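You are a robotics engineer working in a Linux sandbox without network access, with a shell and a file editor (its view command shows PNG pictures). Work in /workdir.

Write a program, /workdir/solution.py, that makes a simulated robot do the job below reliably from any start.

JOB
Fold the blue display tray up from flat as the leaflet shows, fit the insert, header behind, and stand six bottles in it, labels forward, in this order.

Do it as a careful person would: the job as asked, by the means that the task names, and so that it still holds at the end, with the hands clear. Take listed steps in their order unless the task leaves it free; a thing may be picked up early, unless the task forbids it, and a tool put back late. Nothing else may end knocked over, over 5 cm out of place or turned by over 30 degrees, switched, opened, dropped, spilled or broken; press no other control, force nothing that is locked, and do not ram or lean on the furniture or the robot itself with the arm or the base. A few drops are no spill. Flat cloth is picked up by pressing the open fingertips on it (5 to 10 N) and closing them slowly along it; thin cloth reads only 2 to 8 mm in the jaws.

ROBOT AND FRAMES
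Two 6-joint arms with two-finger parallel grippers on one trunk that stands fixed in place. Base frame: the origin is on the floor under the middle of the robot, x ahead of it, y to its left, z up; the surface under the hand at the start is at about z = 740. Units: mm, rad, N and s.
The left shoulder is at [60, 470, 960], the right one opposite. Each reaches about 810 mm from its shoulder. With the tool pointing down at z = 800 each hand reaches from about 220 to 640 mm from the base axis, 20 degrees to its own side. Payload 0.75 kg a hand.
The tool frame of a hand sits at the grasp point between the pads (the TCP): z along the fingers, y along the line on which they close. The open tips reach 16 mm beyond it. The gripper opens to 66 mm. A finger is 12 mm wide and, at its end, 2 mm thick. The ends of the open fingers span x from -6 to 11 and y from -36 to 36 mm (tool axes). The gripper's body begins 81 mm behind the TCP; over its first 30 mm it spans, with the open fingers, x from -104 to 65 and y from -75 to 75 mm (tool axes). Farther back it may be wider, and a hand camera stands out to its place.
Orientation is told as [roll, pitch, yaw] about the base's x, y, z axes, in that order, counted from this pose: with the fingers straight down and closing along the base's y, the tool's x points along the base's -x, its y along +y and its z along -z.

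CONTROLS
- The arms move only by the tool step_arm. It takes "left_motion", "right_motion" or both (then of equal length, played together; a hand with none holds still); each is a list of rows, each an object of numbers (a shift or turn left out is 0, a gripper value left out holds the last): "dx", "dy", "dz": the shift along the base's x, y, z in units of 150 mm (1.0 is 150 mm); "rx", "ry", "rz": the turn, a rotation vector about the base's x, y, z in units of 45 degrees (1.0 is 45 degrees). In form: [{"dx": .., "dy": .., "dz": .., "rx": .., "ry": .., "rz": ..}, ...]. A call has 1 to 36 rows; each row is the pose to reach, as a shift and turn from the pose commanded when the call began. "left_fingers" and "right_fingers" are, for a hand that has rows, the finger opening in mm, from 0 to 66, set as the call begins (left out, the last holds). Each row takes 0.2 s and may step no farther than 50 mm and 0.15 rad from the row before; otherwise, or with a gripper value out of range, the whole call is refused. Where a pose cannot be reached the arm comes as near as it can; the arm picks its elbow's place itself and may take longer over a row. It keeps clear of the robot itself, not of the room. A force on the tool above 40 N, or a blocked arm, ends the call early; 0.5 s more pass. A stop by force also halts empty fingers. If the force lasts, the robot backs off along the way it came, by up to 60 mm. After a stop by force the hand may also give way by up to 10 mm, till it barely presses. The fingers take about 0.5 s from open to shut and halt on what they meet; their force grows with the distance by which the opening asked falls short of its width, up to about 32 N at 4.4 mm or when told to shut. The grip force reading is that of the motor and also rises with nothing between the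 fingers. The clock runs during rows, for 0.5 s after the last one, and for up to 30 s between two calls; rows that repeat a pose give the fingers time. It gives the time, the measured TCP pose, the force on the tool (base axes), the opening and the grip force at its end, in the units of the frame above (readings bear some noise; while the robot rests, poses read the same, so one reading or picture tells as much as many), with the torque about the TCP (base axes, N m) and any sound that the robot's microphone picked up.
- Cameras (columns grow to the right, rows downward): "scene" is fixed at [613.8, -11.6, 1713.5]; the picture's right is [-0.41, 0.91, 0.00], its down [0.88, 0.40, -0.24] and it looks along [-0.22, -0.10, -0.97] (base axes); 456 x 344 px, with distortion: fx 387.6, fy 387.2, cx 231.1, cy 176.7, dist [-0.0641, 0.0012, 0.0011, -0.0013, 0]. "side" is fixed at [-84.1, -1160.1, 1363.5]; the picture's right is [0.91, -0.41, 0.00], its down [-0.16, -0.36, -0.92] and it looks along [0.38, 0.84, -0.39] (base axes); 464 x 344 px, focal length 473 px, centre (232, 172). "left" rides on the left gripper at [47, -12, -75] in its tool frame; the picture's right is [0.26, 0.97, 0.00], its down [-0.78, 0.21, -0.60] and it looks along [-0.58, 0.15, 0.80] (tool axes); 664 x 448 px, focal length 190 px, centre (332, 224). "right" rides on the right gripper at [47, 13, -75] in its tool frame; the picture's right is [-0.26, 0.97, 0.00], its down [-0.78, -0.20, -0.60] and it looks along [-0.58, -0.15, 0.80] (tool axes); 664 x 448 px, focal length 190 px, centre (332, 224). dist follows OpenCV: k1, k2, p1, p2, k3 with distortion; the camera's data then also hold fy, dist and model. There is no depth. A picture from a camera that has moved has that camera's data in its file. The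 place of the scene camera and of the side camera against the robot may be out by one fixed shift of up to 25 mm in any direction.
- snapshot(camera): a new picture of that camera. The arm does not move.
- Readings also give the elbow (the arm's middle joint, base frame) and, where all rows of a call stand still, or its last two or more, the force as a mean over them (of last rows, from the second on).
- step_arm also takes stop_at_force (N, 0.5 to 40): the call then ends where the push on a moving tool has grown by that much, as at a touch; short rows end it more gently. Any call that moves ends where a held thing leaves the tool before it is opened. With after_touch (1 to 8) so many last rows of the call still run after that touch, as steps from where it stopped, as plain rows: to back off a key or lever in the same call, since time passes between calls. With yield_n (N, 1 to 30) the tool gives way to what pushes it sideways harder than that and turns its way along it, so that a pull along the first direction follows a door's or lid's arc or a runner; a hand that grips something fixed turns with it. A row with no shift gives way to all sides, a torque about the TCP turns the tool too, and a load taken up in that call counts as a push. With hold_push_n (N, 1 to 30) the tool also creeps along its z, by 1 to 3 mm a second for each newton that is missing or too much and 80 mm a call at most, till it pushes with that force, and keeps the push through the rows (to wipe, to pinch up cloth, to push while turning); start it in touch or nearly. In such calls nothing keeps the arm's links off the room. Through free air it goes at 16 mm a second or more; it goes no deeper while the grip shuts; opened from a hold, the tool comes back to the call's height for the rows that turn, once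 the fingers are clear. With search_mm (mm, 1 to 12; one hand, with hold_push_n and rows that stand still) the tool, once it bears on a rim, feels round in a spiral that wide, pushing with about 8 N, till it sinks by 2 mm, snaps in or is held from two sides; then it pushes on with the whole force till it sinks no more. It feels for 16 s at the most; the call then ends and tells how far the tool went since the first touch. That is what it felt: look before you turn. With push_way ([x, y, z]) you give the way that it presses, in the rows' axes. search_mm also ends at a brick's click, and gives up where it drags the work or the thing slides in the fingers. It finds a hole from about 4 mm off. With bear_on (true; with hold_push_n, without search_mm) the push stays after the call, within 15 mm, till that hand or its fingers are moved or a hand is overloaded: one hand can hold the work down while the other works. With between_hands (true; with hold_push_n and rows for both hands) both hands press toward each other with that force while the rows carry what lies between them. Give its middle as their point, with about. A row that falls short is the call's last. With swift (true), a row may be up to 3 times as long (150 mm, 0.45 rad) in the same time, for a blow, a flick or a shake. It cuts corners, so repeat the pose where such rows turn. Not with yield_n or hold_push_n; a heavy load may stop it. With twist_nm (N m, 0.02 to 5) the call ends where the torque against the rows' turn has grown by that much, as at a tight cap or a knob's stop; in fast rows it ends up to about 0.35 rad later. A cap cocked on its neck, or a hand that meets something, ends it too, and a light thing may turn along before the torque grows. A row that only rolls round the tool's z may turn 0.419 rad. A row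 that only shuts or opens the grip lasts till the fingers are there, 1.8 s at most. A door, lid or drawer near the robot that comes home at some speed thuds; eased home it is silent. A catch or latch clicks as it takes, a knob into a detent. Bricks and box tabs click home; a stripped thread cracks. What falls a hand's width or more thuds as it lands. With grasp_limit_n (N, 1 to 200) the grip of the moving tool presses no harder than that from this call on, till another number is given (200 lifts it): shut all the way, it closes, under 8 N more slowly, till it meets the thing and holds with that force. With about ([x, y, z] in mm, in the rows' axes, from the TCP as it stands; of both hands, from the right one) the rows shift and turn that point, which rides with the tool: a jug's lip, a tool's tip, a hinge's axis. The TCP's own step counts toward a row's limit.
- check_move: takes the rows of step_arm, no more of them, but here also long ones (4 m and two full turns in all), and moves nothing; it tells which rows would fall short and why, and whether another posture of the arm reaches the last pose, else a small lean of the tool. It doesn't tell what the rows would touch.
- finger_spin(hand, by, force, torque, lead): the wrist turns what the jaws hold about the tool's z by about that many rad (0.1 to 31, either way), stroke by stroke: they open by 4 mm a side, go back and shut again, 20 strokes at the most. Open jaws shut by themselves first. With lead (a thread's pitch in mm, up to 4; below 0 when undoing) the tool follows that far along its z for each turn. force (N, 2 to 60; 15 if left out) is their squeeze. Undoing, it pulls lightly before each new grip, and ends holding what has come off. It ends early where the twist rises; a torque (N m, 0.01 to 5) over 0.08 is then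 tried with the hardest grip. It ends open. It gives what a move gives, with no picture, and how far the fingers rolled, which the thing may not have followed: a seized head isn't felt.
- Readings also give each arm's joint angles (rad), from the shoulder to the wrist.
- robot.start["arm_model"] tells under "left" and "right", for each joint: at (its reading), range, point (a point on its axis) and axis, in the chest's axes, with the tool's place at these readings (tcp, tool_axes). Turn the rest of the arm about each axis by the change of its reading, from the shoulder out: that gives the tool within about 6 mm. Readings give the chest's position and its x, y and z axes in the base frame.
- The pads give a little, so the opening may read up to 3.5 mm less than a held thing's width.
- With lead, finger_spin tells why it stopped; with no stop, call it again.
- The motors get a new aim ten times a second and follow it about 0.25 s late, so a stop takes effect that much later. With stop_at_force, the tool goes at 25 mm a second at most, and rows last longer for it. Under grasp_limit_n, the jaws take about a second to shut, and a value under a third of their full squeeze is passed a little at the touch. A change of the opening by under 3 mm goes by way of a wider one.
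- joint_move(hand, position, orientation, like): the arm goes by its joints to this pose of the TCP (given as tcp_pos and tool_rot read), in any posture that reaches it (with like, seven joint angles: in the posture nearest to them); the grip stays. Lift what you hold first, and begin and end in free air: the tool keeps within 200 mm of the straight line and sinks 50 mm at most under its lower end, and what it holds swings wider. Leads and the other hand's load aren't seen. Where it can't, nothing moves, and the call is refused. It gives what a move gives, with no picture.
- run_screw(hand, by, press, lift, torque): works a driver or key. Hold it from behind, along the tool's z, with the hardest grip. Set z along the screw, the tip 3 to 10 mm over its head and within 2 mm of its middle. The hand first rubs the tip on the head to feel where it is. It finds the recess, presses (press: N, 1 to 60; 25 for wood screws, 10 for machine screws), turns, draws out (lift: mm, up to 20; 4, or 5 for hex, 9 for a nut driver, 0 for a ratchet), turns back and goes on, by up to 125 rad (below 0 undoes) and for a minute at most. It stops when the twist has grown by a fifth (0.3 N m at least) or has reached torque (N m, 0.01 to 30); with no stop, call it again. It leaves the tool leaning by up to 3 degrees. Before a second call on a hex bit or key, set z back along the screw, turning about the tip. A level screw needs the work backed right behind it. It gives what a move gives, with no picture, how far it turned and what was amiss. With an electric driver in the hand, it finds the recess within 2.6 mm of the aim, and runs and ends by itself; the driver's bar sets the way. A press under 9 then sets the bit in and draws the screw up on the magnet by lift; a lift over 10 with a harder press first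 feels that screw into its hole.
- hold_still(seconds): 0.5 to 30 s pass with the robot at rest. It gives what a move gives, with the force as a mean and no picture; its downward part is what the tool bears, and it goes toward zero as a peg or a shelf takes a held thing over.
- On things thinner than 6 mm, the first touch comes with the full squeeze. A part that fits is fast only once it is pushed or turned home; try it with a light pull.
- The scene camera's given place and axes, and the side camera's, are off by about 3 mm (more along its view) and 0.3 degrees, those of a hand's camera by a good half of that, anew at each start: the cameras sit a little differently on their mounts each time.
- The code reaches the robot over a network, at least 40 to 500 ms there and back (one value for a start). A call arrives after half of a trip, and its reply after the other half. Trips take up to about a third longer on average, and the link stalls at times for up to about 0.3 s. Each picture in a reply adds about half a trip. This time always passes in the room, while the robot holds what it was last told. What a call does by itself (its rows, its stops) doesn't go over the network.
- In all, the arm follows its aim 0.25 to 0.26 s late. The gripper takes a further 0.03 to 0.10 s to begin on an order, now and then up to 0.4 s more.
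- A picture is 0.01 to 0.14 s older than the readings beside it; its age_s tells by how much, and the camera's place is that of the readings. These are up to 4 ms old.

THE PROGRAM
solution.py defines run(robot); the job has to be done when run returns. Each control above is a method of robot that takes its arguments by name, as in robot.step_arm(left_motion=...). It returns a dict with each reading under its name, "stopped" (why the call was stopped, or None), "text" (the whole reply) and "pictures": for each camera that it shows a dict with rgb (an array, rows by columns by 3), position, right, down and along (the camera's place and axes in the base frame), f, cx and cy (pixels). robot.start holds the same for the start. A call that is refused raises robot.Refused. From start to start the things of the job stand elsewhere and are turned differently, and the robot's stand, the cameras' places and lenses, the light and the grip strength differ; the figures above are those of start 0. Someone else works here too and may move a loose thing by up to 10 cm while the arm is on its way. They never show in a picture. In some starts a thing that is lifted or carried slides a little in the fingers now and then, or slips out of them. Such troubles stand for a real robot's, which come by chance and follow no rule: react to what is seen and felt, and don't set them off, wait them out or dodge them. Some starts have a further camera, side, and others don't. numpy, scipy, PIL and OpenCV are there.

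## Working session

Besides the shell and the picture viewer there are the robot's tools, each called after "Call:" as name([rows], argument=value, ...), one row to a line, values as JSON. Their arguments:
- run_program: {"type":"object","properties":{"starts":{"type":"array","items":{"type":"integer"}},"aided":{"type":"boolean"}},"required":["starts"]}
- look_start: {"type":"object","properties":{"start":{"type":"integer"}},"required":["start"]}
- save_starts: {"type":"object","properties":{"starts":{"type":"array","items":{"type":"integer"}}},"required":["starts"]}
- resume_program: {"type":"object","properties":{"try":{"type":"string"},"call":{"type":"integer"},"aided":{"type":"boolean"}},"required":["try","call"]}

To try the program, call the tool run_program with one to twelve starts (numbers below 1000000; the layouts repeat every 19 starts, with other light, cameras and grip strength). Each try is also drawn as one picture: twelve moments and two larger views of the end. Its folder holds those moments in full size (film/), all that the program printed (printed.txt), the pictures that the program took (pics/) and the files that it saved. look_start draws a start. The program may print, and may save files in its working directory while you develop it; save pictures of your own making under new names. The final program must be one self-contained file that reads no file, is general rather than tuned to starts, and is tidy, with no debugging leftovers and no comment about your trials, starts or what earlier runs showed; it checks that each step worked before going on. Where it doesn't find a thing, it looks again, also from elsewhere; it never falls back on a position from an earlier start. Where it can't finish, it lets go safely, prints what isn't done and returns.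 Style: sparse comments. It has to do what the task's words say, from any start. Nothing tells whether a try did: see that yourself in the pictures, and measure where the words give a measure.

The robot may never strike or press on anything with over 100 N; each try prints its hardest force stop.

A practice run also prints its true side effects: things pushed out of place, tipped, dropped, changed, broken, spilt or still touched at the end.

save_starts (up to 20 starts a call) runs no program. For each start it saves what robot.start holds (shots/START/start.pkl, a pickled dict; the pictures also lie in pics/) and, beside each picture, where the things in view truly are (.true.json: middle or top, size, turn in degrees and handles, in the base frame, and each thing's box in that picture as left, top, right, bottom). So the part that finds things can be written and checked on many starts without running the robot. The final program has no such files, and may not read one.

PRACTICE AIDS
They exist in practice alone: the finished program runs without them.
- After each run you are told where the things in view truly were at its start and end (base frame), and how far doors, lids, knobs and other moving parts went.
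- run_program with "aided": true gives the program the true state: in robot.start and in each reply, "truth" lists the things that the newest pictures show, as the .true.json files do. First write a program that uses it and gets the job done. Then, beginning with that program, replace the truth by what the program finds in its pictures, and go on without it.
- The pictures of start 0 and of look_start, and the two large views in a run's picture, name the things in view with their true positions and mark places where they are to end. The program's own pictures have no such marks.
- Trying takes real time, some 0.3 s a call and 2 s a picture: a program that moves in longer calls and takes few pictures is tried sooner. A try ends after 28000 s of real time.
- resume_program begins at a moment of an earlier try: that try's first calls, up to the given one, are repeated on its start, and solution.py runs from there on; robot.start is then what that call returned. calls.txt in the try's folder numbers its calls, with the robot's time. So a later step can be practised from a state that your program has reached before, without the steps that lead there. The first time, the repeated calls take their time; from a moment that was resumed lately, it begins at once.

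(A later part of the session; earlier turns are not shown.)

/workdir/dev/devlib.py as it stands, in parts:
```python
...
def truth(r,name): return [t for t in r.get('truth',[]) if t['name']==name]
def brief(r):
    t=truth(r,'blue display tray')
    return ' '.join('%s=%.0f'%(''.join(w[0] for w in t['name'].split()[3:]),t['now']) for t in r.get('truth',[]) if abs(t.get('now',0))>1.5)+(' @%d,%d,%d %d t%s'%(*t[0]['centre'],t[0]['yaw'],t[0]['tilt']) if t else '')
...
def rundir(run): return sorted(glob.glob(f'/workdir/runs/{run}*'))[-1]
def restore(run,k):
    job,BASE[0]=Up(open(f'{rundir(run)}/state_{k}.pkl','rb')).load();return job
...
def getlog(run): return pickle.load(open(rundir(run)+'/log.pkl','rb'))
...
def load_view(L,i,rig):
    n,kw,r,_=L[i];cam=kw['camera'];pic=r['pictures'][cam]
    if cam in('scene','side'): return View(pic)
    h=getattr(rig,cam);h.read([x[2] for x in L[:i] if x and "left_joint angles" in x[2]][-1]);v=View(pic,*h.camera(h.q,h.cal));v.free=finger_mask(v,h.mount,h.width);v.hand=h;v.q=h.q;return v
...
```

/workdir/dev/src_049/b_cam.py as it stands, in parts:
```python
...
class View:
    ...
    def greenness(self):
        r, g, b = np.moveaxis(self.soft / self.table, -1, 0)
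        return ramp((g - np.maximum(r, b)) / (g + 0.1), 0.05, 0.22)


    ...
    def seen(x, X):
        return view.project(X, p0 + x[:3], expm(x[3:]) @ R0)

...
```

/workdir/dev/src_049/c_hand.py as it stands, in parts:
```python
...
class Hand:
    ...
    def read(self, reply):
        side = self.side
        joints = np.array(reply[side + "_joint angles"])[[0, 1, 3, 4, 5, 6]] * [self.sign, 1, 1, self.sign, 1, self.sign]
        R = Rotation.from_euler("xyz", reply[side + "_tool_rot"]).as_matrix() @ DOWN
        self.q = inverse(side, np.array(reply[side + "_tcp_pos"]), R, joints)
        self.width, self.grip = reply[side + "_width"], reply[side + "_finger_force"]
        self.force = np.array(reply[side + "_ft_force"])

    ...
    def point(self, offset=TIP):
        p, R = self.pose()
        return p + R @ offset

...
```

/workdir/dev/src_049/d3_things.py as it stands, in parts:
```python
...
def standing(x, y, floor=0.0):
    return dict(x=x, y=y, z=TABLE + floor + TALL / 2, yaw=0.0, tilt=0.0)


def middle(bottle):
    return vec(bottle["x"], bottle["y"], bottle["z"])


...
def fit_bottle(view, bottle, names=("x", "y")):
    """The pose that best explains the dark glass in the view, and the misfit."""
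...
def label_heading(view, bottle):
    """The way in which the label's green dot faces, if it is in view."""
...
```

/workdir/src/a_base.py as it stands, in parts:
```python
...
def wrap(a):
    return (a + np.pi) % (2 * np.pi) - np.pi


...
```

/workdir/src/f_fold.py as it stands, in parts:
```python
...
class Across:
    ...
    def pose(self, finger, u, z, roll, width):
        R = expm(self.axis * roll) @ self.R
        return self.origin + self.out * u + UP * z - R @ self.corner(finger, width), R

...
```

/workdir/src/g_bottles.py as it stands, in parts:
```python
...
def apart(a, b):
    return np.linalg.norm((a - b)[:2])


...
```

Call:
run_program(starts=[1,18,17,12,5,2], aided=true)

```text
start 1: the program ran to its end; ended at 658 s after 367 calls; force stops 0; side effects: none; picture: runs/050_start1/film.png
truly, at the start (base frame, mm): blue display tray middle [447.0, -122.0, 741.0], turned -140.0 degrees; white display insert middle [419.0, -531.0, 802.0], turned -169.0 degrees; syrup bottle middle [362.0, 156.0, 788.0], turned -33.0 degrees; syrup bottle middle [283.0, 243.0, 788.0], turned 30.0 degrees; syrup bottle middle [585.0, 173.0, 788.0], turned -69.0 degrees; syrup bottle middle [390.0, 253.0, 788.0], turned -1.0 degrees; syrup bottle middle [575.0, 79.0, 788.0], turned -123.0 degrees; syrup bottle middle [553.0, 294.0, 788.0], turned -173.0 degrees; blue display tray right front ear middle [308.0, -134.0, 741.0], turned to -0.0 degrees (shut 90.0, open 0.0); blue display tray front wall middle [394.0, -59.0, 741.0], turned to -0.0 degrees (shut 90.0, open 0.0); blue display tray right outer wall middle [359.0, -196.0, 741.0], turned to 0.0 degrees (shut 90.0, open 0.0); blue display tray right wall top middle [340.0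, -212.0, 741.0], turned to -0.0 degrees (shut 90.0, open 0.0); blue display tray right inner wall middle [320.0, -229.0, 741.0], turned to -0.0 degrees (shut 90.0, open 0.0); blue display tray right back ear middle [412.0, -257.0, 741.0], turned to -0.0 degrees (shut 90.0, open 0.0); blue display tray back wall middle [500.0, -184.0, 741.0], turned to -0.0 degrees (shut 90.0, open 0.0); blue display tray left front ear middle [481.0, 13.0, 741.0], turned to -0.0 degrees (shut 90.0, open 0.0)
truly, at the end (base frame, mm): blue display tray middle [454.0, -99.0, 741.0], turned -87.0 degrees; white display insert middle [419.0, -531.0, 802.0], turned -169.0 degrees; syrup bottle middle [356.0, 441.0, 788.0], turned -32.0 degrees; syrup bottle middle [292.0, 441.0, 788.0], turned 30.0 degrees; syrup bottle middle [602.0, 441.0, 788.0], turned -69.0 degrees; syrup bottle middle [417.0, 441.0, 788.0], turned -1.0 degrees; syrup bottle middle [479.0, 441.0, 788.0], turned -123.0 degrees; syrup bottle middle [541.0, 442.0, 788.0], turned -173.0 degrees; blue display tray right front ear middle [379.0, -217.0, 748.0], turned to 0.5 degrees (shut 90.0, open 0.0); blue display tray right inner wall middle [461.0, -265.0, 741.0], turned to -0.0 degrees (shut 90.0, open 0.0); blue display tray right wall top middle [460.0, -239.0, 741.0], turned to 0.0 degrees (shut 90.0, open 0.0)
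truly, parts that move: blue display tray right front ear turns from 90 (shut) to 0 (open) degrees: -0 at the start, -0 to 0.6 on the way, 0.5 at the end; blue display tray front wall turns from 90 (shut) to 0 (open) degrees: -0 at the start, -0 to 47.6 on the way, 18.5 at the end; blue display tray right outer wall turns from 90 (shut) to 0 (open) degrees: 0 at the start, 0 to 0.7 on the way, 0.1 at the end; blue display tray right wall top turns from 90 (shut) to 0 (open) degrees: -0 at the start, -0.1 to -0 on the way, 0 at the end; blue display tray right inner wall turns from 90 (shut) to 0 (open) degrees: -0 at the start, -0.1 to -0 on the way, -0 at the end; blue display tray right back ear turns from 90 (shut) to 0 (open) degrees: -0 at the start, -6.4 to 0.3 on the way, -0.9 at the end; blue display tray back wall turns from 90 (shut) to 0 (open) degrees: -0 at the start, -0 to 143.6 on the way, 83.9 at the end; blue display tray left front ear turns from 90 (shut) to 0 (open) degrees: -0 at the start, -0 to 0.7 on the way, 0.6 at the end

start 18: the program ran to its end; ended at 1445 s after 603 calls; force stops 0; side effects: none; picture: runs/050_start18/film.png
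truly, at the start (base frame, mm): blue display tray middle [463.0, -83.0, 741.0], turned -119.0 degrees; white display insert middle [674.0, -340.0, 802.0], turned 25.0 degrees; syrup bottle middle [390.0, 133.0, 788.0], turned -84.0 degrees; syrup bottle middle [336.0, 218.0, 788.0], turned 42.0 degrees; syrup bottle middle [464.0, 224.0, 788.0], turned -104.0 degrees; syrup bottle middle [467.0, 339.0, 788.0], turned -17.0 degrees; syrup bottle middle [569.0, 216.0, 788.0], turned -150.0 degrees; syrup bottle middle [593.0, 327.0, 788.0], turned 50.0 degrees; blue display tray front wall middle [391.0, -43.0, 741.0], turned to -0.0 degrees (shut 90.0, open 0.0); blue display tray right front ear middle [337.0, -143.0, 741.0], turned to -0.0 degrees (shut 90.0, open 0.0); blue display tray right outer wall middle [407.0, -183.0, 741.0], turned to 0.0 degrees (shut 90.0, open 0.0); blue display tray right wall top middle [395.0, -206.0, 741.0], turned to -0.0 degrees (shut 90.0, open 0.0); blue display tray right inner wall middle [382.0, -228.0, 741.0], turned to -0.0 degrees (shut 90.0, open 0.0); blue display tray left front ear middle [448.0, 55.0, 741.0], turned to -0.0 degrees (shut 90.0, open 0.0); blue display tray back wall middle [535.0, -123.0, 741.0], turned to -0.0 degrees (shut 90.0, open 0.0); blue display tray left outer wall middle [519.0, 17.0, 741.0], turned to 0.0 degrees (shut 90.0, open 0.0)
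truly, at the end (base frame, mm): blue display tray middle [357.0, 40.0, 741.0], turned -89.0 degrees; white display insert middle [359.0, 42.0, 804.0], turned -89.0 degrees; syrup bottle middle [300.0, 442.0, 788.0], turned -84.0 degrees; syrup bottle middle [362.0, 443.0, 788.0], turned 27.0 degrees; syrup bottle middle [425.0, 443.0, 788.0], turned -104.0 degrees; syrup bottle middle [487.0, 443.0, 788.0], turned -17.0 degrees; syrup bottle middle [549.0, 442.0, 788.0], turned -150.0 degrees; syrup bottle middle [612.0, 444.0, 788.0], turned 50.0 degrees
truly, parts that move: blue display tray front wall turns from 90 (shut) to 0 (open) degrees: -0 at the start, -0 to 145.1 on the way, 88.4 at the end; blue display tray right front ear turns from 90 (shut) to 0 (open) degrees: -0 at the start, -8.4 to 146.3 on the way, 89.5 at the end; blue display tray right outer wall turns from 90 (shut) to 0 (open) degrees: 0 at the start, 0 to 90.6 on the way, 89.4 at the end; blue display tray right wall top turns from 90 (shut) to 0 (open) degrees: -0 at the start, -0 to 104.2 on the way, 90 at the end; blue display tray right inner wall turns from 90 (shut) to 0 (open) degrees: -0 at the start, -0.1 to 105.9 on the way, 90.5 at the end; blue display tray left front ear turns from 90 (shut) to 0 (open) degrees: -0 at the start, -2 to 145 on the way, 89.5 at the end; blue display tray back wall turns from 90 (shut) to 0 (open) degrees: -0 at the start, -0 to 145.5 on the way, 86.2 at the end; blue display tray left outer wall turns from 90 (shut) to 0 (open) degrees: 0 at the start, 0 to 90.6 on the way, 89.4 at the end

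start 17: the program ran to its end; ended at 1162 s after 587 calls; force stops 0; side effects: none; picture: runs/050_start17/film.png
truly, at the start (base frame, mm): blue display tray middle [403.0, -126.0, 741.0], turned 127.0 degrees; white display insert middle [406.0, -449.0, 802.0], turned 14.0 degrees; syrup bottle middle [503.0, 106.0, 788.0], turned -24.0 degrees; syrup bottle middle [302.0, 221.0, 788.0], turned 63.0 degrees; syrup bottle middle [396.0, 151.0, 788.0], turned -152.0 degrees; syrup bottle middle [373.0, 231.0, 788.0], turned -30.0 degrees; syrup bottle middle [591.0, 171.0, 788.0], turned -86.0 degrees; syrup bottle middle [514.0, 171.0, 788.0], turned -166.0 degrees; blue display tray back wall middle [337.0, -175.0, 741.0], turned to -0.0 degrees (shut 90.0, open 0.0); blue display tray left outer wall middle [472.0, -217.0, 741.0], turned to 0.0 degrees (shut 90.0, open 0.0); blue display tray left back ear middle [407.0, -265.0, 741.0], turned to 0.0 degrees (shut 90.0, open 0.0); blue display tray front wall middle [469.0, -76.0, 741.0], turned to -0.0 degrees (shut 90.0, open 0.0); blue display tray left wall top middle [487.0, -238.0, 741.0], turned to -0.0 degrees (shut 90.0, open 0.0); blue display tray right outer wall middle [334.0, -34.0, 741.0], turned to 0.0 degrees (shut 90.0, open 0.0); blue display tray right back ear middle [270.0, -83.0, 741.0], turned to -0.0 degrees (shut 90.0, open 0.0); blue display tray left front ear middle [536.0, -168.0, 741.0], turned to -0.0 degrees (shut 90.0, open 0.0)
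truly, at the end (base frame, mm): blue display tray middle [355.0, 37.0, 741.0], turned 91.0 degrees; white display insert middle [356.0, 36.0, 804.0], turned -89.0 degrees; syrup bottle middle [373.0, 91.0, 790.0], turned -87.0 degrees; syrup bottle middle [328.0, -17.0, 790.0], turned -91.0 degrees; syrup bottle middle [375.0, 35.0, 790.0], turned -90.0 degrees; syrup bottle middle [376.0, -17.0, 790.0], turned -88.0 degrees; syrup bottle middle [327.0, 88.0, 790.0], turned -88.0 degrees; syrup bottle middle [327.0, 35.0, 790.0], turned -92.0 degrees
truly, parts that move: blue display tray back wall turns from 90 (shut) to 0 (open) degrees: -0 at the start, -0 to 143.6 on the way, 88 at the end; blue display tray left outer wall turns from 90 (shut) to 0 (open) degrees: 0 at the start, 0 to 90.6 on the way, 89.4 at the end; blue display tray left back ear turns from 90 (shut) to 0 (open) degrees: 0 at the start, -6.4 to 146.2 on the way, 89.5 at the end; blue display tray front wall turns from 90 (shut) to 0 (open) degrees: -0 at the start, -0 to 146.8 on the way, 86.2 at the end; blue display tray left wall top turns from 90 (shut) to 0 (open) degrees: -0 at the start, -0.1 to 104.5 on the way, 88.5 at the end; blue display tray right outer wall turns from 90 (shut) to 0 (open) degrees: 0 at the start, 0 to 90.6 on the way, 89.4 at the end; blue display tray right back ear turns from 90 (shut) to 0 (open) degrees: -0 at the start, -2.2 to 144.9 on the way, 89.5 at the end; blue display tray left front ear turns from 90 (shut) to 0 (open) degrees: -0 at the start, -11.8 to 146.5 on the way, 89.5 at the end

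start 12: the program ran to its end; ended at 1260 s after 638 calls; force stops 0; side effects: none; picture: runs/050_start12/film.png
truly, at the start (base frame, mm): blue display tray middle [460.0, -162.0, 741.0], turned -126.0 degrees; white display insert middle [427.0, -621.0, 802.0], turned 96.0 degrees; syrup bottle middle [319.0, -29.0, 788.0], turned -25.0 degrees; syrup bottle middle [340.0, 86.0, 788.0], turned -7.0 degrees; syrup bottle middle [452.0, 78.0, 788.0], turned -89.0 degrees; syrup bottle middle [485.0, 181.0, 788.0], turned 11.0 degrees; syrup bottle middle [535.0, 68.0, 788.0], turned -117.0 degrees; syrup bottle middle [409.0, 151.0, 788.0], turned 80.0 degrees; blue display tray right outer wall middle [392.0, -255.0, 741.0], turned to 0.0 degrees (shut 90.0, open 0.0); blue display tray right wall top middle [377.0, -276.0, 741.0], turned to -0.0 degrees (shut 90.0, open 0.0); blue display tray right back ear middle [458.0, -302.0, 741.0], turned to 0.0 degrees (shut 90.0, open 0.0); blue display tray back wall middle [526.0, -211.0, 741.0], turned to -0.0 degrees (shut 90.0, open 0.0); blue display tray right inner wall middle [362.0, -296.0, 741.0], turned to -0.0 degrees (shut 90.0, open 0.0); blue display tray right front ear middle [328.0, -207.0, 741.0], turned to 0.0 degrees (shut 90.0, open 0.0); blue display tray front wall middle [394.0, -114.0, 741.0], turned to -0.0 degrees (shut 90.0, open 0.0); blue display tray left outer wall middle [528.0, -70.0, 741.0], turned to 0.0 degrees (shut 90.0, open 0.0)
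truly, at the end (base frame, mm): blue display tray middle [353.0, 37.0, 741.0], turned -90.0 degrees; white display insert middle [353.0, 38.0, 804.0], turned -89.0 degrees; syrup bottle middle [325.0, -16.0, 790.0], turned -90.0 degrees; syrup bottle middle [373.0, -16.0, 790.0], turned -91.0 degrees; syrup bottle middle [372.0, 92.0, 790.0], turned -90.0 degrees; syrup bottle middle [324.0, 37.0, 790.0], turned -90.0 degrees; syrup bottle middle [323.0, 92.0, 790.0], turned -89.0 degrees; syrup bottle middle [373.0, 37.0, 790.0], turned -88.0 degrees
truly, parts that move: blue display tray right outer wall turns from 90 (shut) to 0 (open) degrees: 0 at the start, 0 to 90.6 on the way, 89.4 at the end; blue display tray right wall top turns from 90 (shut) to 0 (open) degrees: -0 at the start, -0 to 104.1 on the way, 89.3 at the end; blue display tray right back ear turns from 90 (shut) to 0 (open) degrees: 0 at the start, -8.5 to 145.4 on the way, 89.5 at the end; blue display tray back wall turns from 90 (shut) to 0 (open) degrees: -0 at the start, -0 to 145.2 on the way, 86.1 at the end; blue display tray right inner wall turns from 90 (shut) to 0 (open) degrees: -0 at the start, -0 to 108 on the way, 91 at the end; blue display tray right front ear turns from 90 (shut) to 0 (open) degrees: 0 at the start, -9 to 145.9 on the way, 89.5 at the end; blue display tray front wall turns from 90 (shut) to 0 (open) degrees: -0 at the start, -0 to 145.4 on the way, 88.8 at the end; blue display tray left outer wall turns from 90 (shut) to 0 (open) degrees: 0 at the start, 0 to 90.6 on the way, 89.4 at the end

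start 5: the program ran to its end; ended at 1177 s after 582 calls; force stops 0; side effects: none; picture: runs/050_start5/film.png
truly, at the start (base frame, mm): blue display tray middle [429.0, -68.0, 741.0], turned 117.0 degrees; white display insert middle [364.0, -347.0, 802.0], turned 59.0 degrees; syrup bottle middle [329.0, 148.0, 788.0], turned -84.0 degrees; syrup bottle middle [331.0, 258.0, 788.0], turned -9.0 degrees; syrup bottle middle [412.0, 170.0, 788.0], turned -115.0 degrees; syrup bottle middle [426.0, 268.0, 788.0], turned -26.0 degrees; syrup bottle middle [526.0, 172.0, 788.0], turned -162.0 degrees; syrup bottle middle [616.0, 200.0, 788.0], turned -29.0 degrees; blue display tray back wall middle [355.0, -104.0, 741.0], turned to -0.0 degrees (shut 90.0, open 0.0); blue display tray right back ear middle [306.0, -2.0, 741.0], turned to -0.0 degrees (shut 90.0, open 0.0); blue display tray right outer wall middle [378.0, 35.0, 741.0], turned to 0.0 degrees (shut 90.0, open 0.0); blue display tray right wall top middle [366.0, 58.0, 741.0], turned to -0.0 degrees (shut 90.0, open 0.0); blue display tray left back ear middle [408.0, -206.0, 741.0], turned to 0.0 degrees (shut 90.0, open 0.0); blue display tray right inner wall middle [355.0, 81.0, 741.0], turned to -0.0 degrees (shut 90.0, open 0.0); blue display tray front wall middle [502.0, -31.0, 741.0], turned to -0.0 degrees (shut 90.0, open 0.0); blue display tray left outer wall middle [480.0, -170.0, 741.0], turned to 0.0 degrees (shut 90.0, open 0.0)
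truly, at the end (base frame, mm): blue display tray middle [357.0, 36.0, 741.0], turned 90.0 degrees; white display insert middle [359.0, 36.0, 804.0], turned -90.0 degrees; syrup bottle middle [501.0, 431.0, 788.0], turned -85.0 degrees; syrup bottle middle [311.0, 435.0, 788.0], turned -9.0 degrees; syrup bottle middle [374.0, 434.0, 788.0], turned -115.0 degrees; syrup bottle middle [436.0, 432.0, 788.0], turned -26.0 degrees; syrup bottle middle [559.0, 428.0, 788.0], turned -162.0 degrees; syrup bottle middle [622.0, 429.0, 788.0], turned -33.0 degrees
truly, parts that move: blue display tray back wall turns from 90 (shut) to 0 (open) degrees: -0 at the start, -0 to 145.6 on the way, 88.4 at the end; blue display tray right back ear turns from 90 (shut) to 0 (open) degrees: -0 at the start, -1.8 to 145.1 on the way, 89.5 at the end; blue display tray right outer wall turns from 90 (shut) to 0 (open) degrees: 0 at the start, 0 to 90.6 on the way, 89.4 at the end; blue display tray right wall top turns from 90 (shut) to 0 (open) degrees: -0 at the start, -0.1 to 104.5 on the way, 88 at the end; blue display tray left back ear turns from 90 (shut) to 0 (open) degrees: 0 at the start, -9.4 to 146.2 on the way, 89.5 at the end; blue display tray right inner wall turns from 90 (shut) to 0 (open) degrees: -0 at the start, -0.1 to 107.3 on the way, 92 at the end; blue display tray front wall turns from 90 (shut) to 0 (open) degrees: -0 at the start, -0 to 146.3 on the way, 86.3 at the end; blue display tray left outer wall turns from 90 (shut) to 0 (open) degrees: 0 at the start, 0 to 90.6 on the way, 89.4 at the end

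start 2: the program ran to its end; ended at 208 s after 102 calls; force stops 0; side effects: none; picture: runs/050_start2/film.png
truly, at the start (base frame, mm): blue display tray middle [374.0, -244.0, 741.0], turned -88.0 degrees; white display insert middle [387.0, -652.0, 802.0], turned 35.0 degrees; syrup bottle middle [293.0, -35.0, 788.0], turned -30.0 degrees; syrup bottle middle [276.0, 55.0, 788.0], turned -134.0 degrees; syrup bottle middle [383.0, 18.0, 788.0], turned -87.0 degrees; syrup bottle middle [382.0, 131.0, 788.0], turned -2.0 degrees; syrup bottle middle [479.0, 1.0, 788.0], turned -113.0 degrees; syrup bottle middle [587.0, 28.0, 788.0], turned -153.0 degrees; blue display tray right outer wall middle [378.0, -359.0, 741.0], turned to 0.0 degrees (shut 90.0, open 0.0); blue display tray right wall top middle [379.0, -385.0, 741.0], turned to -0.0 degrees (shut 90.0, open 0.0); blue display tray right back ear middle [459.0, -355.0, 741.0], turned to 0.0 degrees (shut 90.0, open 0.0); blue display tray right inner wall middle [380.0, -410.0, 741.0], turned to -0.0 degrees (shut 90.0, open 0.0); blue display tray right front ear middle [298.0, -361.0, 741.0], turned to 0.0 degrees (shut 90.0, open 0.0); blue display tray back wall middle [456.0, -241.0, 741.0], turned to -0.0 degrees (shut 90.0, open 0.0); blue display tray front wall middle [292.0, -247.0, 741.0], turned to -0.0 degrees (shut 90.0, open 0.0); blue display tray left outer wall middle [370.0, -130.0, 741.0], turned to 0.0 degrees (shut 90.0, open 0.0)
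truly, at the end (base frame, mm): blue display tray middle [374.0, -244.0, 741.0], turned -88.0 degrees; white display insert middle [387.0, -652.0, 802.0], turned 35.0 degrees; syrup bottle middle [293.0, -35.0, 788.0], turned -30.0 degrees; syrup bottle middle [276.0, 55.0, 788.0], turned -134.0 degrees; syrup bottle middle [383.0, 18.0, 788.0], turned -87.0 degrees; syrup bottle middle [433.0, 173.0, 758.0], turned -60.0 degrees; syrup bottle middle [479.0, 1.0, 788.0], turned -113.0 degrees; syrup bottle middle [587.0, 28.0, 788.0], turned -153.0 degrees; blue display tray right inner wall middle [380.0, -410.0, 741.0], turned to -0.0 degrees (shut 90.0, open 0.0); blue display tray right front ear middle [298.0, -361.0, 741.0], turned to 0.0 degrees (shut 90.0, open 0.0); blue display tray right wall top middle [379.0, -385.0, 741.0], turned to -0.0 degrees (shut 90.0, open 0.0); blue display tray right outer wall middle [378.0, -359.0, 741.0], turned to 0.0 degrees (shut 90.0, open 0.0); blue display tray right back ear middle [459.0, -355.0, 741.0], turned to 0.0 degrees (shut 90.0, open 0.0); blue display tray front wall middle [292.0, -247.0, 741.0], turned to -0.0 degrees (shut 90.0, open 0.0); grey closure tray middle [405.0, 840.0, 746.0], turned -90.0 degrees; blue display tray back wall middle [456.0, -241.0, 741.0], turned to -0.0 degrees (shut 90.0, open 0.0)
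truly, parts that move: blue display tray right outer wall turns from 90 (shut) to 0 (open) degrees: 0 at the start, 0 to 0 on the way, 0 at the end; blue display tray right wall top turns from 90 (shut) to 0 (open) degrees: -0 at the start, -0 to -0 on the way, -0 at the end; blue display tray right back ear turns from 90 (shut) to 0 (open) degrees: 0 at the start, 0 to 0 on the way, 0 at the end; blue display tray right inner wall turns from 90 (shut) to 0 (open) degrees: -0 at the start, -0 to -0 on the way, -0 at the end; blue display tray right front ear turns from 90 (shut) to 0 (open) degrees: 0 at the start, 0 to 0 on the way, 0 at the end; blue display tray back wall turns from 90 (shut) to 0 (open) degrees: -0 at the start, -0 to -0 on the way, -0 at the end; blue display tray front wall turns from 90 (shut) to 0 (open) degrees: -0 at the start, -0 to -0 on the way, -0 at the end; blue display tray left outer wall turns from 90 (shut) to 0 (open) degrees: 0 at the start, 0 to 0 on the way, 0 at the end
```

```bash
cd /workdir; ./brief
```

```text
== runs/050_start1 ## step 5 call 267 cpu 24
   !! 297 stopped in row 5 (right hand): the held thing left the tool; the commanded pose  []
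the front wall: stopped in row 5 (right hand): the held thing left the tool; the commanded pose is now the measured one
   FAIL at 297 [('<lambda>', 1913), ('raise_wall', 1239), ('bend_wall', 1202), ('move', 924)]
the front wall: the right arm cannot reach [ 402. -171.  769.]
   FAIL at 320 [('<lambda>', 1913), ('raise_wall', 1239), ('bend_wall', 1216), ('move', 905), ('plan', 368)]
   !! 331 stopped in row 5 (right hand): the held thing left the tool; the commanded pose  []
the front wall: stopped in row 5 (right hand): the held thing left the tool; the commanded pose is now the measured one
   FAIL at 331 [('<lambda>', 1913), ('raise_wall', 1239), ('bend_wall', 1202), ('move', 924)]
== runs/050_start12 ## step 11 call 638 cpu 41
the bottles: a bottle's label was not found
   FAIL at 475 [('fill', 1873), ('stand_in', 1592), ('pick_by_label', 1574)]
the bottles: a bottle does not go into its hole
   FAIL at 603 [('fill', 1873), ('stand_in', 1626)]
== runs/050_start17 ## step 11 call 587 cpu 37
   !! 182  ["right hand out of reach, approached as far as the arm can: row 6 (row 6: the arm can't take that pose from this posture; short by "]
the back wall: the right arm fell short
   FAIL at 182 [('<lambda>', 1912), ('raise_wall', 1236), ('pinch_up', 1180), ('move', 927)]
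   !! 197  ["right hand out of reach, approached as far as the arm can: row 6 (row 6: the arm can't take that pose from this posture; short by "]
the back wall: the right arm fell short
   FAIL at 197 [('<lambda>', 1912), ('raise_wall', 1236), ('pinch_up', 1180), ('move', 927)]
== runs/050_start18 ## step 10 call 488 cpu 36
the bottles: a bottle's label was not found
   FAIL at 501 [('fill', 1873), ('stand_in', 1592), ('pick_by_label', 1574)]
the bottles: a bottle's label was not found
   FAIL at 526 [('fill', 1873), ('stand_in', 1592), ('pick_by_label', 1574)]
the bottles: a bottle's label was not found
   FAIL at 551 [('fill', 1873), ('stand_in', 1592), ('pick_by_label', 1574)]
the bottles: a bottle's label was not found
   FAIL at 576 [('fill', 1873), ('stand_in', 1592), ('pick_by_label', 1574)]
== runs/050_start2 ## step 1 call 17 cpu 6
   !! 28 stopped in row 8 (left hand): the held thing left the tool; the commanded pose i []
moving the bottles aside: stopped in row 8 (left hand): the held thing left the tool; the commanded pose is now the measured one
   FAIL at 28 [('clear_bottles', 1812), ('clear_away', 1564), ('set_down', 1529), ('carry', 1514), ('move', 924)]
moving the bottles aside: a bottle is not where it was
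   FAIL at 48 [('clear_bottles', 1812), ('clear_away', 1562), ('hover', 1474)]
moving the bottles aside: only 5 of 6 bottles were found
   FAIL at 70 [('clear_bottles', 1812), ('clear_away', 1558), ('survey', 1465)]
moving the bottles aside: a bottle is not where it was
== runs/050_start5 ## step 10 call 473 cpu 38
the bottles: a bottle's label was not found
   FAIL at 486 [('fill', 1873), ('stand_in', 1592), ('pick_by_label', 1574)]
the bottles: a bottle's label was not found
   FAIL at 509 [('fill', 1873), ('stand_in', 1592), ('pick_by_label', 1574)]
the bottles: a bottle's label was not found
   FAIL at 532 [('fill', 1873), ('stand_in', 1592), ('pick_by_label', 1574)]
the bottles: a bottle's label was not found
   FAIL at 555 [('fill', 1873), ('stand_in', 1592), ('pick_by_label', 1574)]
```

```bash
cd /workdir; sed -n '/## step 10/,$p' runs/050_start18/out.txt | head -14 | cut -c1-150; sed -n '/## step 10/,$p' runs/050_start5/out.txt | head -12| cut -c1-150; ./sheet $(sed -n '/## step 10/,$p' runs/050_start18/out.txt | grep hover | head -5 | cut -d' ' -f1) -r 050_start18 -s 1 -c 5 -x "(230,30,480,260)"
```

```text
## step 10 call 488 cpu 36
490 insert 8.0 4.5 -89.5 [352.3  39.1 741.6]
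492 hover [1.  1.2 0. ]
494 hover [-0.5 -0.7  0. ]
496 hover [ 0.3 -0.4  0. ]
499 hover [0.8 0.9 0. ]
501 hover [-0.4 -0.2  0. ]
the bottles: a bottle's label was not found
   FAIL at 501 [('fill', 1873), ('stand_in', 1592), ('pick_by_label', 1574)]
507 insert 8.4 4.4 -89.6 [352.5  39.2 741.6]
511 survey 4
513 survey 5
515 survey 6
517 hover [-0.7  0.1  0. ]
## step 10 call 473 cpu 38
475 insert 8.4 5.6 -88.9 [353.8  41.1 741.6]
477 hover [2.6 0.8 0. ]
479 hover [ 0.1 -0.7  0. ]
481 hover [0.  0.1 0. ]
484 hover [0.2 0.8 0. ]
486 hover [ 0.3 -0.4  0. ]
the bottles: a bottle's label was not found
   FAIL at 486 [('fill', 1873), ('stand_in', 1592), ('pick_by_label', 1574)]
492 insert 8.6 5.5 -88.9 [353.5  40.9 741.6]
496 survey 4
498 survey 6
```

View /workdir/pics/sheet.png

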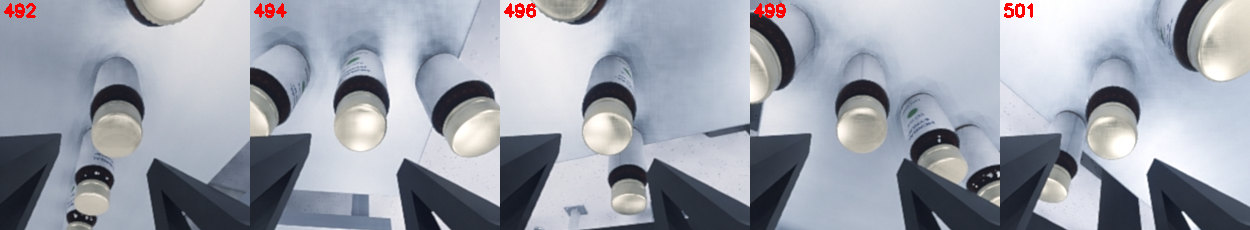

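```bash
cd /workdir && cat > /tmp/lab.py <<'E'
exec(open('/workdir/dev/devlib.py').read())
import re
def green(view):
    r, g, b = np.moveaxis(view.soft / view.table, -1, 0)
    return (g - np.maximum(r, b)) / (g + 0.1), (g-(r+b)/2)/(g+0.1)
for run in ('050_start18','050_start5','050_start12','050_start17','049_start16'):
    L=getlog(run);job=restore(run,10);out=open(rundir(run)+'/out.txt').read().split('## step 10')[1]
    rows=[]
    for n in map(int,re.findall(r'^(\d+) hover',out,re.M)):
        v=load_view(L,n,job.rig);p=v.hand.pose()[0]
        T=[t for t in truth(L[n][2],'syrup bottle')];t=min(T,key=lambda t:apart(vec(*t['centre']),p))
        b,_=fit_bottle(v,standing(*t['centre'][:2]));P=middle(b);eye=v.p-P
        lab=rad(t['yaw'])-np.pi/2
        rel=np.degrees(wrap(lab-np.arctan2(eye[1],eye[0])))
        span = np.arccos(min(RADIUS / np.hypot(*eye[:2]), 1)) - 0.1
        angles = np.arctan2(eye[1], eye[0]) + np.linspace(-span, span, 81)
        X = np.array([[(RADIUS * np.cos(a), RADIUS * np.sin(a), z - TALL / 2) for a in angles] for z in np.arange(24, 43.0)])
        G=[v.at(g,X+P) for g in green(v)];h=label_heading(v,b)
        rows.append((abs(rel),'%4d:%3.0f %.2f %.2f %s'%(rel,v.at(v.greenness(),X+P).sum()*span*RADIUS/40,G[0].max(),G[1].max(),h and '%+.0f'%np.degrees(wrap(h-lab)))))
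    print(run,v.table);seen=set()
    print(' | '.join(r for a,r in sorted(rows) if a<100 and not(int(a/4) in seen or seen.add(int(a/4)))))
    print('   max blank',max([float(r.split(':')[1].split()[1]) for a,r in rows if a>100]),max([float(r.split(':')[1].split()[2]) for a,r in rows if a>100]))
E
python3 /tmp/lab.py
```

```text
050_start18 [179.9 189.4 204. ]
  24:  7 0.12 0.16 None |   29:  3 0.09 0.13 None |  -42:  0 0.02 0.07 None |  -44:  0 0.02 0.07 None |   97:  0 -0.00 0.00 None
   max blank -0.0 0.0
050_start5 [161.2 159.5 163.6]
  24:  0 -0.00 0.01 None |   30:  0 -0.00 0.01 None |   32:  0 0.00 0.01 None |  -37:  2 0.07 0.12 None |   41:  0 0.06 0.10 None
   max blank 0.01 0.04
050_start12 [170.5 173.5 179.7]
   0: 11 0.13 0.18 +0 |   -6: 38 0.21 0.24 -1 |   -8: 32 0.19 0.23 -0 |  -12: 46 0.22 0.25 +0 |  -20: 32 0.19 0.22 +0 |  -42: 24 0.16 0.17 +2 |   49:  1 0.07 0.09 None |  -53:  0 0.01 0.05 None |   71:  0 -0.01 0.02 None |   80:  0 0.00 0.00 None |   87:  0 -0.00 -0.00 None
   max blank -0.0 -0.0
050_start17 [169.5 176.3 185.2]
   2: 46 0.21 0.25 +1 |   -6: 48 0.22 0.25 +0 |  -10: 41 0.21 0.24 +1 |  -14: 39 0.20 0.24 -1 |  -21: 22 0.16 0.21 -0 |  -30: 23 0.17 0.21 +0 |   49:  5 0.09 0.12 None |   67:  0 0.01 0.02 None |  -75:  0 0.00 0.01 None |  -90:  0 0.00 0.00 None
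   max blank 0.0 0.01
049_start16 [140.8 167.2 190.7]
   8: 27 0.17 0.23 +1 |  -12: 33 0.19 0.24 +1 |  -30:  6 0.10 0.17 None |  -32:  4 0.10 0.17 None |  -88:  0 0.00 0.01 None |   98:  0 -0.01 0.00 None
   max blank 0.0 0.01
```

```bash
cd /workdir && ./sheet 477 479 481 484 486 -r 050_start5 -s 1 -c 5 -x "(230,30,480,260)"; sed -n '/## step 1 /,/## step 2/p' runs/050_start5/out.txt | cut -c1-120 | head -20;  sed -n '/## step 1 /,$p' runs/050_start2/out.txt | cut -c1-140 | head -12
```

```text
## step 1 call 17 cpu 5
21 survey 5
23 survey 6
25 hover [-0.2 -1.1  0. ]
28 picked 27.1 33.0
30 grip 0.060 0.007 [-1.4  0.4  2.2] [-1.   0.4  2.2]
32 down 0.9827567513975985
37 hover [ 0.4 -0.2  0. ]
40 picked 27.1 32.9
42 grip 0.064 0.012 [-0.8  0.4  3. ] [-0.3  0.4  2.9]
44 down 0.8796932897328809
49 hover [-0.1 -2.3  0. ]
56 picked 27.2 33.2
58 grip 0.076 -0.018 [2.  0.3 6. ] [1.2 0.3 6.1]
60 down 2.415460172454228
65 hover [-1.1 -0.7  0. ]
68 picked 27.2 33.5
70 grip 0.078 0.013 [-0.9  0.3  1.6] [-0.3  0.3  1.5]
72 down 3.04318655000764
77 hover [-0.6 -0.5  0. ]
## step 1 call 17 cpu 6
21 survey 6
23 hover [-1.2 -0.3  0. ]
27 picked 27.0 29.9
   !! 28 stopped in row 8 (left hand): the held thing left the tool; the commanded pose i []
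moving the bottles aside: stopped in row 8 (left hand): the held thing left the tool; the commanded pose is now the measured one
   FAIL at 28 [('clear_bottles', 1812), ('clear_away', 1564), ('set_down', 1529), ('carry', 1514), ('move', 924)]
36 survey 5
38 survey 5
40 survey 5
42 survey 5
44 survey 5
```

View /workdir/pics/sheet.png

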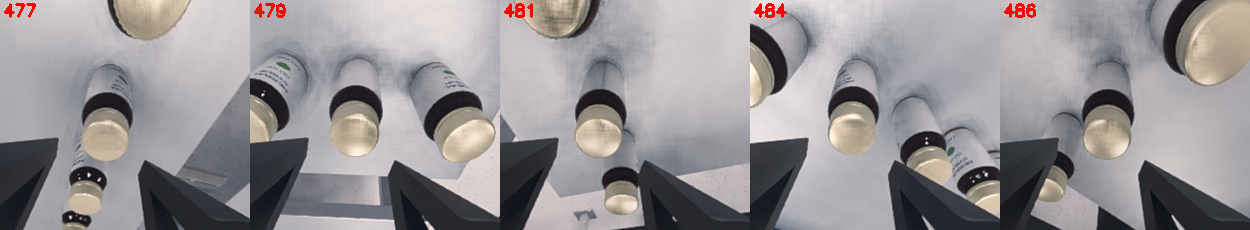

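```bash
cd /workdir && sed -n '/## step 3/,$p' runs/050_start1/out.txt | grep -v "sight\| cal " | cut -c1-175 | head -48; echo; sed -n '/## step 4/,/## step 5/p' runs/050_start17/out.txt | cut -c1-260 | head -22
```

```text
## step 3 call 107 cpu 11
109 see 450.8 -122.9 -139.6  0.0014 |  @447,-122,741 -140 t0
115 slid [ 4.4 -4.3  1.5] [-0.4 -9.5 19.1]
119 see 402.7 -94.1 -137.5  0.0013 |  @398,-93,741 -138 t0
133 slid [1.3 5.  0.7] [ 7.3 -0.6  5.5]
140 see 376.8 -84.5 -92.4  0.0009 |  @372,-83,741 -93 t0
## step 4 call 155 cpu 18
157 see 377.1 -84.0 -92.8 b=-2.2 0.0030 |  @372,-83,741 -93 t0
174 caught [46.   4.6] 54.6
175 pinched [46.5  1.9] 62.2
178 rolled [22.2 27.9] 45.3
184 see 379.7 -85.8 -92.5 b=3.3 0.0038 |  @374,-85,741 -92 t0
197 caught [44.6  4.8] 52.7
198 pinched [45.   1.9] 58.4
201 rolled [19.1 22.8] 36.7
207 see 371.5 -87.1 -95.7 b=9.2 0.0033 |  @366,-86,741 -95 t0
214 pinched [45.1  1.8] 60.0
215 rolled [29.5 28.4] 44.8
221 see 367.6 -86.4 -99.1 b=12.4 0.0028 |  @362,-86,741 -99 t0
232 slid [4.8 6.9 0.1] [ 6.3 -2.4  4.5]
239 see 360.8 -87.5 -92.5 b=12.5 0.0028 | bw=18 @356,-87,741 -92 t0
247 pinched [43.8  1.5] 57.8
248 rolled [29.3 27.8] 43.8
254 see 357.6 -88.8 -95.4 b=19.5 0.0032 |  @353,-88,741 -95 t0
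261 bent [-14.2  19.4] 1.9
267 see 418.1 -98.1 -90.0 b=85.5 0.0031 |  @413,-97,741 -90 t0
## step 5 call 267 cpu 24
269 see 418.0 -98.0 -90.0 b=85.5 0.0021 |  @413,-97,741 -90 t0
282 caught [46.1  4. ] 54.4
283 pinched [46.8  1. ] 62.2
286 rolled [33.  32.5] 47.4
292 see 421.1 -97.4 -90.1 b=85.5 f=20.0 0.0022 |  @416,-97,741 -90 t0
   !! 297 stopped in row 5 (right hand): the held thing left the tool; the commanded pose  []
the front wall: stopped in row 5 (right hand): the held thing left the tool; the commanded pose is now the measured one
   FAIL at 297 [('<lambda>', 1913), ('raise_wall', 1239), ('bend_wall', 1202), ('move', 924)]
305 see 459.0 -92.1 -87.7 b=85.5 f=8.8 0.0030 | bw=85 fw=17 @454,-91,741 -88 t0
311 slid [ 3.6 -5.6  0.3] [-2.1 -8.1 19.9]
315 see 428.7 -100.1 -86.6 b=85.5 f=17.0 0.0027 | bw=84 fw=17 @423,-99,741 -86 t0
the front wall: the right arm cannot reach [ 402. -171.  769.]
   FAIL at 320 [('<lambda>', 1913), ('raise_wall', 1239), ('bend_wall', 1216), ('move', 905), ('plan', 368)]
326 see 439.9 -103.9 -89.1 b=85.5 f=17.5 0.0031 | bw=84 fw=18 @435,-103,741 -89 t0
   !! 331 stopped in row 5 (right hand): the held thing left the tool; the commanded pose  []
the front wall: stopped in row 5 (right hand): the held thing left the tool; the commanded pose is now the measured one
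   FAIL at 331 [('<lambda>', 1913), ('raise_wall', 1239), ('bend_wall', 1202), ('move', 924)]
337 see 465.1 -101.2 -87.8 b=85.5 f=12.5 0.0029 | bw=84 fw=17 @460,-100,741 -88 t0
343 slid [ 4.5 -5.3  0.7] [ 2.9 -6.  13.3]
347 see 431.4 -99.3 -86.4 b=85.5 f=16.0 0.0031 | bw=84 fw=17 @426,-99,741 -86 t0
the front wall: the right arm cannot reach [ 405. -170.  769.]

## step 4 call 158 cpu 17
160 see 388.5 -89.4 -85.7  0.0034 |  @390,-89,741 94 t0
178 caught [45.8  4. ] 54.5
179 pinched [46.2  1.4] 61.7
   !! 182  ["right hand out of reach, approached as far as the arm can: row 6 (row 6: the arm can't take that pose from this posture; short by "]
the back wall: the right arm fell short
   FAIL at 182 [('<lambda>', 1912), ('raise_wall', 1236), ('pinch_up', 1180), ('move', 927)]
190 see 380.6 -94.6 -87.0 b=8.3 0.0032 | fw=10 @382,-95,741 93 t0
196 pinched [45.   1.7] 60.3
   !! 197  ["right hand out of reach, approached as far as the arm can: row 6 (row 6: the arm can't take that pose from this posture; short by "]
the back wall: the right arm fell short
   FAIL at 197 [('<lambda>', 1912), ('raise_wall', 1236), ('pinch_up', 1180), ('move', 927)]
203 see 366.7 -98.2 -90.2 b=12.9 0.0035 | fw=17 @368,-99,741 90 t0
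209 pinched [43.7  1.7] 55.5
210 rolled [24.8 27. ] 41.7
216 see 360.6 -101.0 -92.9 b=15.0 0.0037 |  @362,-102,741 87 t0
223 bent [-10.5  23.4] 1.0
229 see 417.8 -94.1 -89.8 b=87.7 0.0025 |  @419,-94,741 90 t0
## step 5 call 229 cpu 21
```

```bash
cd /workdir && awk '$1>=572 && $1<=632' runs/050_start12/out.txt | cut -c1-110 | head -42; grep -h "stroked\| top " runs/050_start{5,12,17,18}/out.txt | cut -c1-110
```

```text
575 entered 7.8 [ 2.1 -0.7]
577 grip 0.041 0.014 [ 0.7  0.2 -0.4] [ 1.4  0.2 -0.5]
577 hole 5 [ 0.1 -0.4 -0. ] 1.0 -1
584 entered 8.1 [ 2.9 -1.8]
586 grip 0.041 0.004 [ 0.8 -0.3 -2.1] [ 1.  -0.3 -2.1]
586 hole 5 [ 0.   0.2 -0. ] 1.0 -1
593 entered 9.7 [ 1.3 -1. ]
595 grip 0.050 -0.001 [ 0.1  0.2 -0.1] [ 0.   0.2 -0.1]
595 hole 5 [-0.1  0.1 -0. ] 1.0 None
602 entered 9.1 [ 6.5 -1.2]
606 grip 0.040 0.173 [5.5 0.5 1.7] [13.5  0.5 -0.6]
608 down -0.8740338024975394
617 insert 3.9 0.9 -90.7 [350.6  38.4 741.6]
621 survey 1
623 hover [-1.9  0.9  0. ]
627 picked 27.5 32.4
630 grip 0.032 0.005 [0.1 0.1 3.8] [0.4 0.1 3.8]
630 hole 5 [-0.1 -0.  -0. ] 1.0 -2
400 stroked [89.1  7.6] [ 2.  -3.9 11.6] row=90 riw=93 rwt=87 rfe=90 rbe=90 lbe=86 bw=88 @382,-40,741
401 stroked [89.5  3.1] [ 4.9 -7.2 12.8] row=90 riw=92 rwt=88 rfe=90 rbe=90 lbe=86 bw=88 @382,-39,741
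438 stroked [87.1 10.8] [ 1.9  2.7 11.3] low=90 liw=92 lwt=89 lfe=90 lbe=90 rbe=90 bw=88 riw=92 @356,
439 stroked [87.5  3.7] [ 3.7  7.1 12.5] low=90 liw=92 lwt=89 lfe=90 lbe=90 rbe=90 bw=88 riw=92 @356,
331 stroked [89.   9.1] [ 0.6 -0.7 13.6] liw=92 low=90 lwt=88 lbe=90 lfe=90 fw=88 rfe=84 @384,-38,741
332 stroked [89.5  4. ] [ 3.1 -4.6 13.4] low=90 liw=92 lwt=89 lbe=90 lfe=90 fw=88 rfe=84 @384,-38,741
373 stroked [89.5 10. ] [ 0.7  4.  12.7] row=90 riw=92 rwt=89 rbe=90 rfe=90 fw=89 lfe=90 lwt=88 @354,
374 stroked [91.6  2. ] [ 1.2  5.1 13.1] row=90 riw=91 rwt=90 rbe=90 rfe=90 fw=89 lfe=90 lwt=88 @353,
346 stroked [88.3  9.3] [ 1.1 -2.4 12.2] row=90 riw=92 rwt=88 rfe=90 rbe=90 bw=88 lbe=85 @385,-39,741
347 stroked [89.2  1.8] [ 3.4 -4.5 12.4] row=90 riw=92 rwt=89 rfe=90 rbe=90 bw=88 lbe=85 @385,-39,741
388 stroked [87.6 10.4] [ 1.1  3.5 11.6] liw=92 low=90 lwt=88 lfe=90 lbe=90 bw=88 rbe=90 rwt=89 @355,
389 stroked [89.4  2.1] [ 3.1  3.3 10.4] low=90 liw=92 lwt=89 lfe=90 lbe=90 bw=88 rbe=90 rwt=89 @354,
393 stroked [90.8  6.9] [ 0.4 -1.2 10.9] low=90 liw=92 lwt=88 lbe=90 lfe=90 fw=89 rfe=86 @386,-35,741
394 stroked [91.3  2. ] [ 1.2 -2.  14. ] low=90 liw=92 lbe=90 lwt=88 lfe=90 fw=89 rfe=86 @386,-35,741
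432 stroked [88.2 10.7] [ 1.4  3.7 11. ] row=90 riw=91 rwt=89 rbe=90 rfe=90 lfe=90 fw=88 liw=92 @357,
433 stroked [89.1  3.7] [ 2.4  6.2 11.4] row=90 riw=90 rwt=90 rfe=90 rbe=90 lfe=90 fw=88 liw=92 @357,
```

```bash
cd /workdir && cat >> dev/devlib.py <<'E'

def calls(run,a,b,state=None,side=None):
    L=getlog(run);rig=restore(run,state or 1).rig
    for i in range(a,b+1):
        name,kw,r,_=L[i]
        if name!='step_arm': print(i,name,kw);continue
        sd='left' if 'left_motion' in kw else 'right';h=getattr(rig,sd);h.read(r);p,R=h.pose()
        print(i,sd[0],len(kw[sd+'_motion']),kw.get(sd+'_fingers'),kw.get('grasp_limit_n'),h.point()-UP*TABLE,'w%.1f g%.0f'%(h.width,h.grip),h.force,brief(r)[-60:],(r['stopped'] or '')[:40],r.get('heard') or '')
E
python3 -c "
exec(open('/workdir/dev/devlib.py').read())
calls('050_start1',293,299,4);print();calls('050_start1',255,261,4);print();calls('050_start17',178,183,4);print(getlog('050_start17')[182][2]['text'][:500])
"; grep -h -B7 "bent" runs/04[89]_*/out.txt runs/050_*/out.txt | grep " see " | awk '{for(i=6;i<=NF;i++) if($i ~ /^[bf]=/) printf "%s ",$i; printf "| "}'
```

```text
293 l 2 52.55 None [341.8 -27.7   3.1] w56.4 g7 [-2.2  1.5 18.9]  @425,-95,741 -90 t0  
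294 l 2 None None [342.2 -27.7   4.9] w56.2 g7 [-7.   8.1 20.2] fw=5 @425,-95,741 -90 t0  
295 r 5 52.55 10 [ 345.1 -166.3    2.2] w62.0 g10 [-5.6 -4.3 19.9] fw=5 @425,-95,741 -90 t0  
296 l 1 None None [341.2 -27.7   5.6] w54.0 g2 [-0.7 -0.6 -1.9] fw=6 @425,-96,741 -90 t0  
297 l 4 66.0 200 [344.5 -20.1  54.8] w66.2 g0 [ 3.2 -2.6 -2.2] fw=6 @425,-96,741 -90 t0  
298 r 11 45.9 None [ 349.9 -166.3   19.9] w49.8 g6 [-2.3 -2.7 16.3] fw=48 @427,-95,741 -90 t0  
299 r 3 51.8 None [ 342.  -166.4   11.6] w51.8 g1 [ 1.3  0.6 14.5] fw=22 @425,-95,741 -90 t0  

255 r 4 None None [348.5 -84.   11.3] w0.1 g16 [-0.4  0.4  2. ] bw=22 @349,-83,741 -94 t0  
256 r 1 None None [346.3 -84.4   3.7] w0.1 g16 [-0.6 -3.1  3.8] bw=22 @349,-83,741 -94 t0  
257 r 1 None None [346.9 -83.2   3.2] w0.1 g16 [-0.4 -2.8 20.7] bw=22 @350,-82,741 -94 t0  
258 r 4 None None [374.8 -73.6   3.5] w0.1 g16 [-6.9 -3.1 14.2] bw=23 @377,-72,741 -95 t0  
259 r 3 None None [378.3 -75.    3.5] w0.1 g16 [-5.4  1.1 12.3] bw=23 @381,-74,741 -95 t0  
260 r 1 None None [380.  -75.3   3.9] w0.1 g16 [-3.3 -6.4  6.4] bw=23 @382,-74,741 -95 t0  
261 r 4 None None [375.4 -75.8  68.4] w0.1 g16 [ 0.7  0.3 -2.7] bw=23 @382,-74,741 -95 t0  

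178 l 2 None None [459.8 -11.6   4.9] w54.5 g5 [ 4.5 -2.8 12.3] fw=3 @390,-89,741 95 t0  
179 r 5 52.55 10 [ 467.  -149.4    2.8] w61.7 g10 [ 4.1  0.9 12.8] fw=4 @390,-89,741 95 t0  
180 l 1 None None [459.  -10.7   6. ] w52.7 g0 [ 4.3 -5.1 -1.6] fw=3 @389,-90,741 95 t0  
181 l 4 66.0 200 [453.9  -5.7  54.7] w65.9 g0 [ 4.9 -5.5 -1.1] fw=3 @389,-90,741 95 t0  
182 r 11 45.7 None [ 456.3 -151.8   14.4] w46.2 g0 [2.7 3.2 7.6] fw=10 @390,-91,741 94 t0  
183 l 3 66.0 200 [453.   -4.1  53. ] w65.9 g0 [ 4.7 -5.7 -2. ] fw=10 @389,-91,741 94 t0  
time: 338.6
left_tcp_pos: [453.6, 0.4, 809.4]
left_tool_rot: [-0.05, 0.354, 1.641]
left_ft_force: [4.9, -4.6, -1.4]
left_ft_torque: [-0.05, -0.02, -0.03]
left_width: 65.9
left_finger_force: 0.0
left_joint angles: [0.813, 0.892, 0.0, 1.04, 0.232, 0.913, 2.347]
left_elbow: [247.2, 273.8, 1103.3]
right_tcp_pos: [445.9, -147.3, 771.2]
right_tool_rot: [-0.541, -0.239, 1.765]
right_ft_force: [2.7, 3.2, 7.6]
right_ft_torque: [-0.04, 0.07, -0.04]
right_width: 46.2
right_finger_force: 0.0
right_joint ang
b=12.6 | b=13.3 | b=12.4 | b=15.3 | b=17.1 | b=7.4 | b=10.7 | b=15.4 | b=10.0 | b=16.5 | b=87.2 f=19.0 | b=9.6 | b=10.9 | b=16.0 | b=87.5 | b=87.5 f=2.0 | b=87.5 f=20.1 | b=12.4 | b=12.5 | b=19.5 | b=12.5 | b=16.5 | b=86.5 | b=86.5 | b=86.5 f=20.3 | b=12.9 | b=15.0 | b=87.7 | b=87.7 | b=87.7 f=18.7 | b=12.1 | b=14.1 | b=15.2 | b=87.8 | b=87.8 | b=87.8 f=18.1 | b=12.5 | b=12.3 | b=14.5 | b=88.4 | b=88.4 | b=88.4 f=19.6 | 
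```

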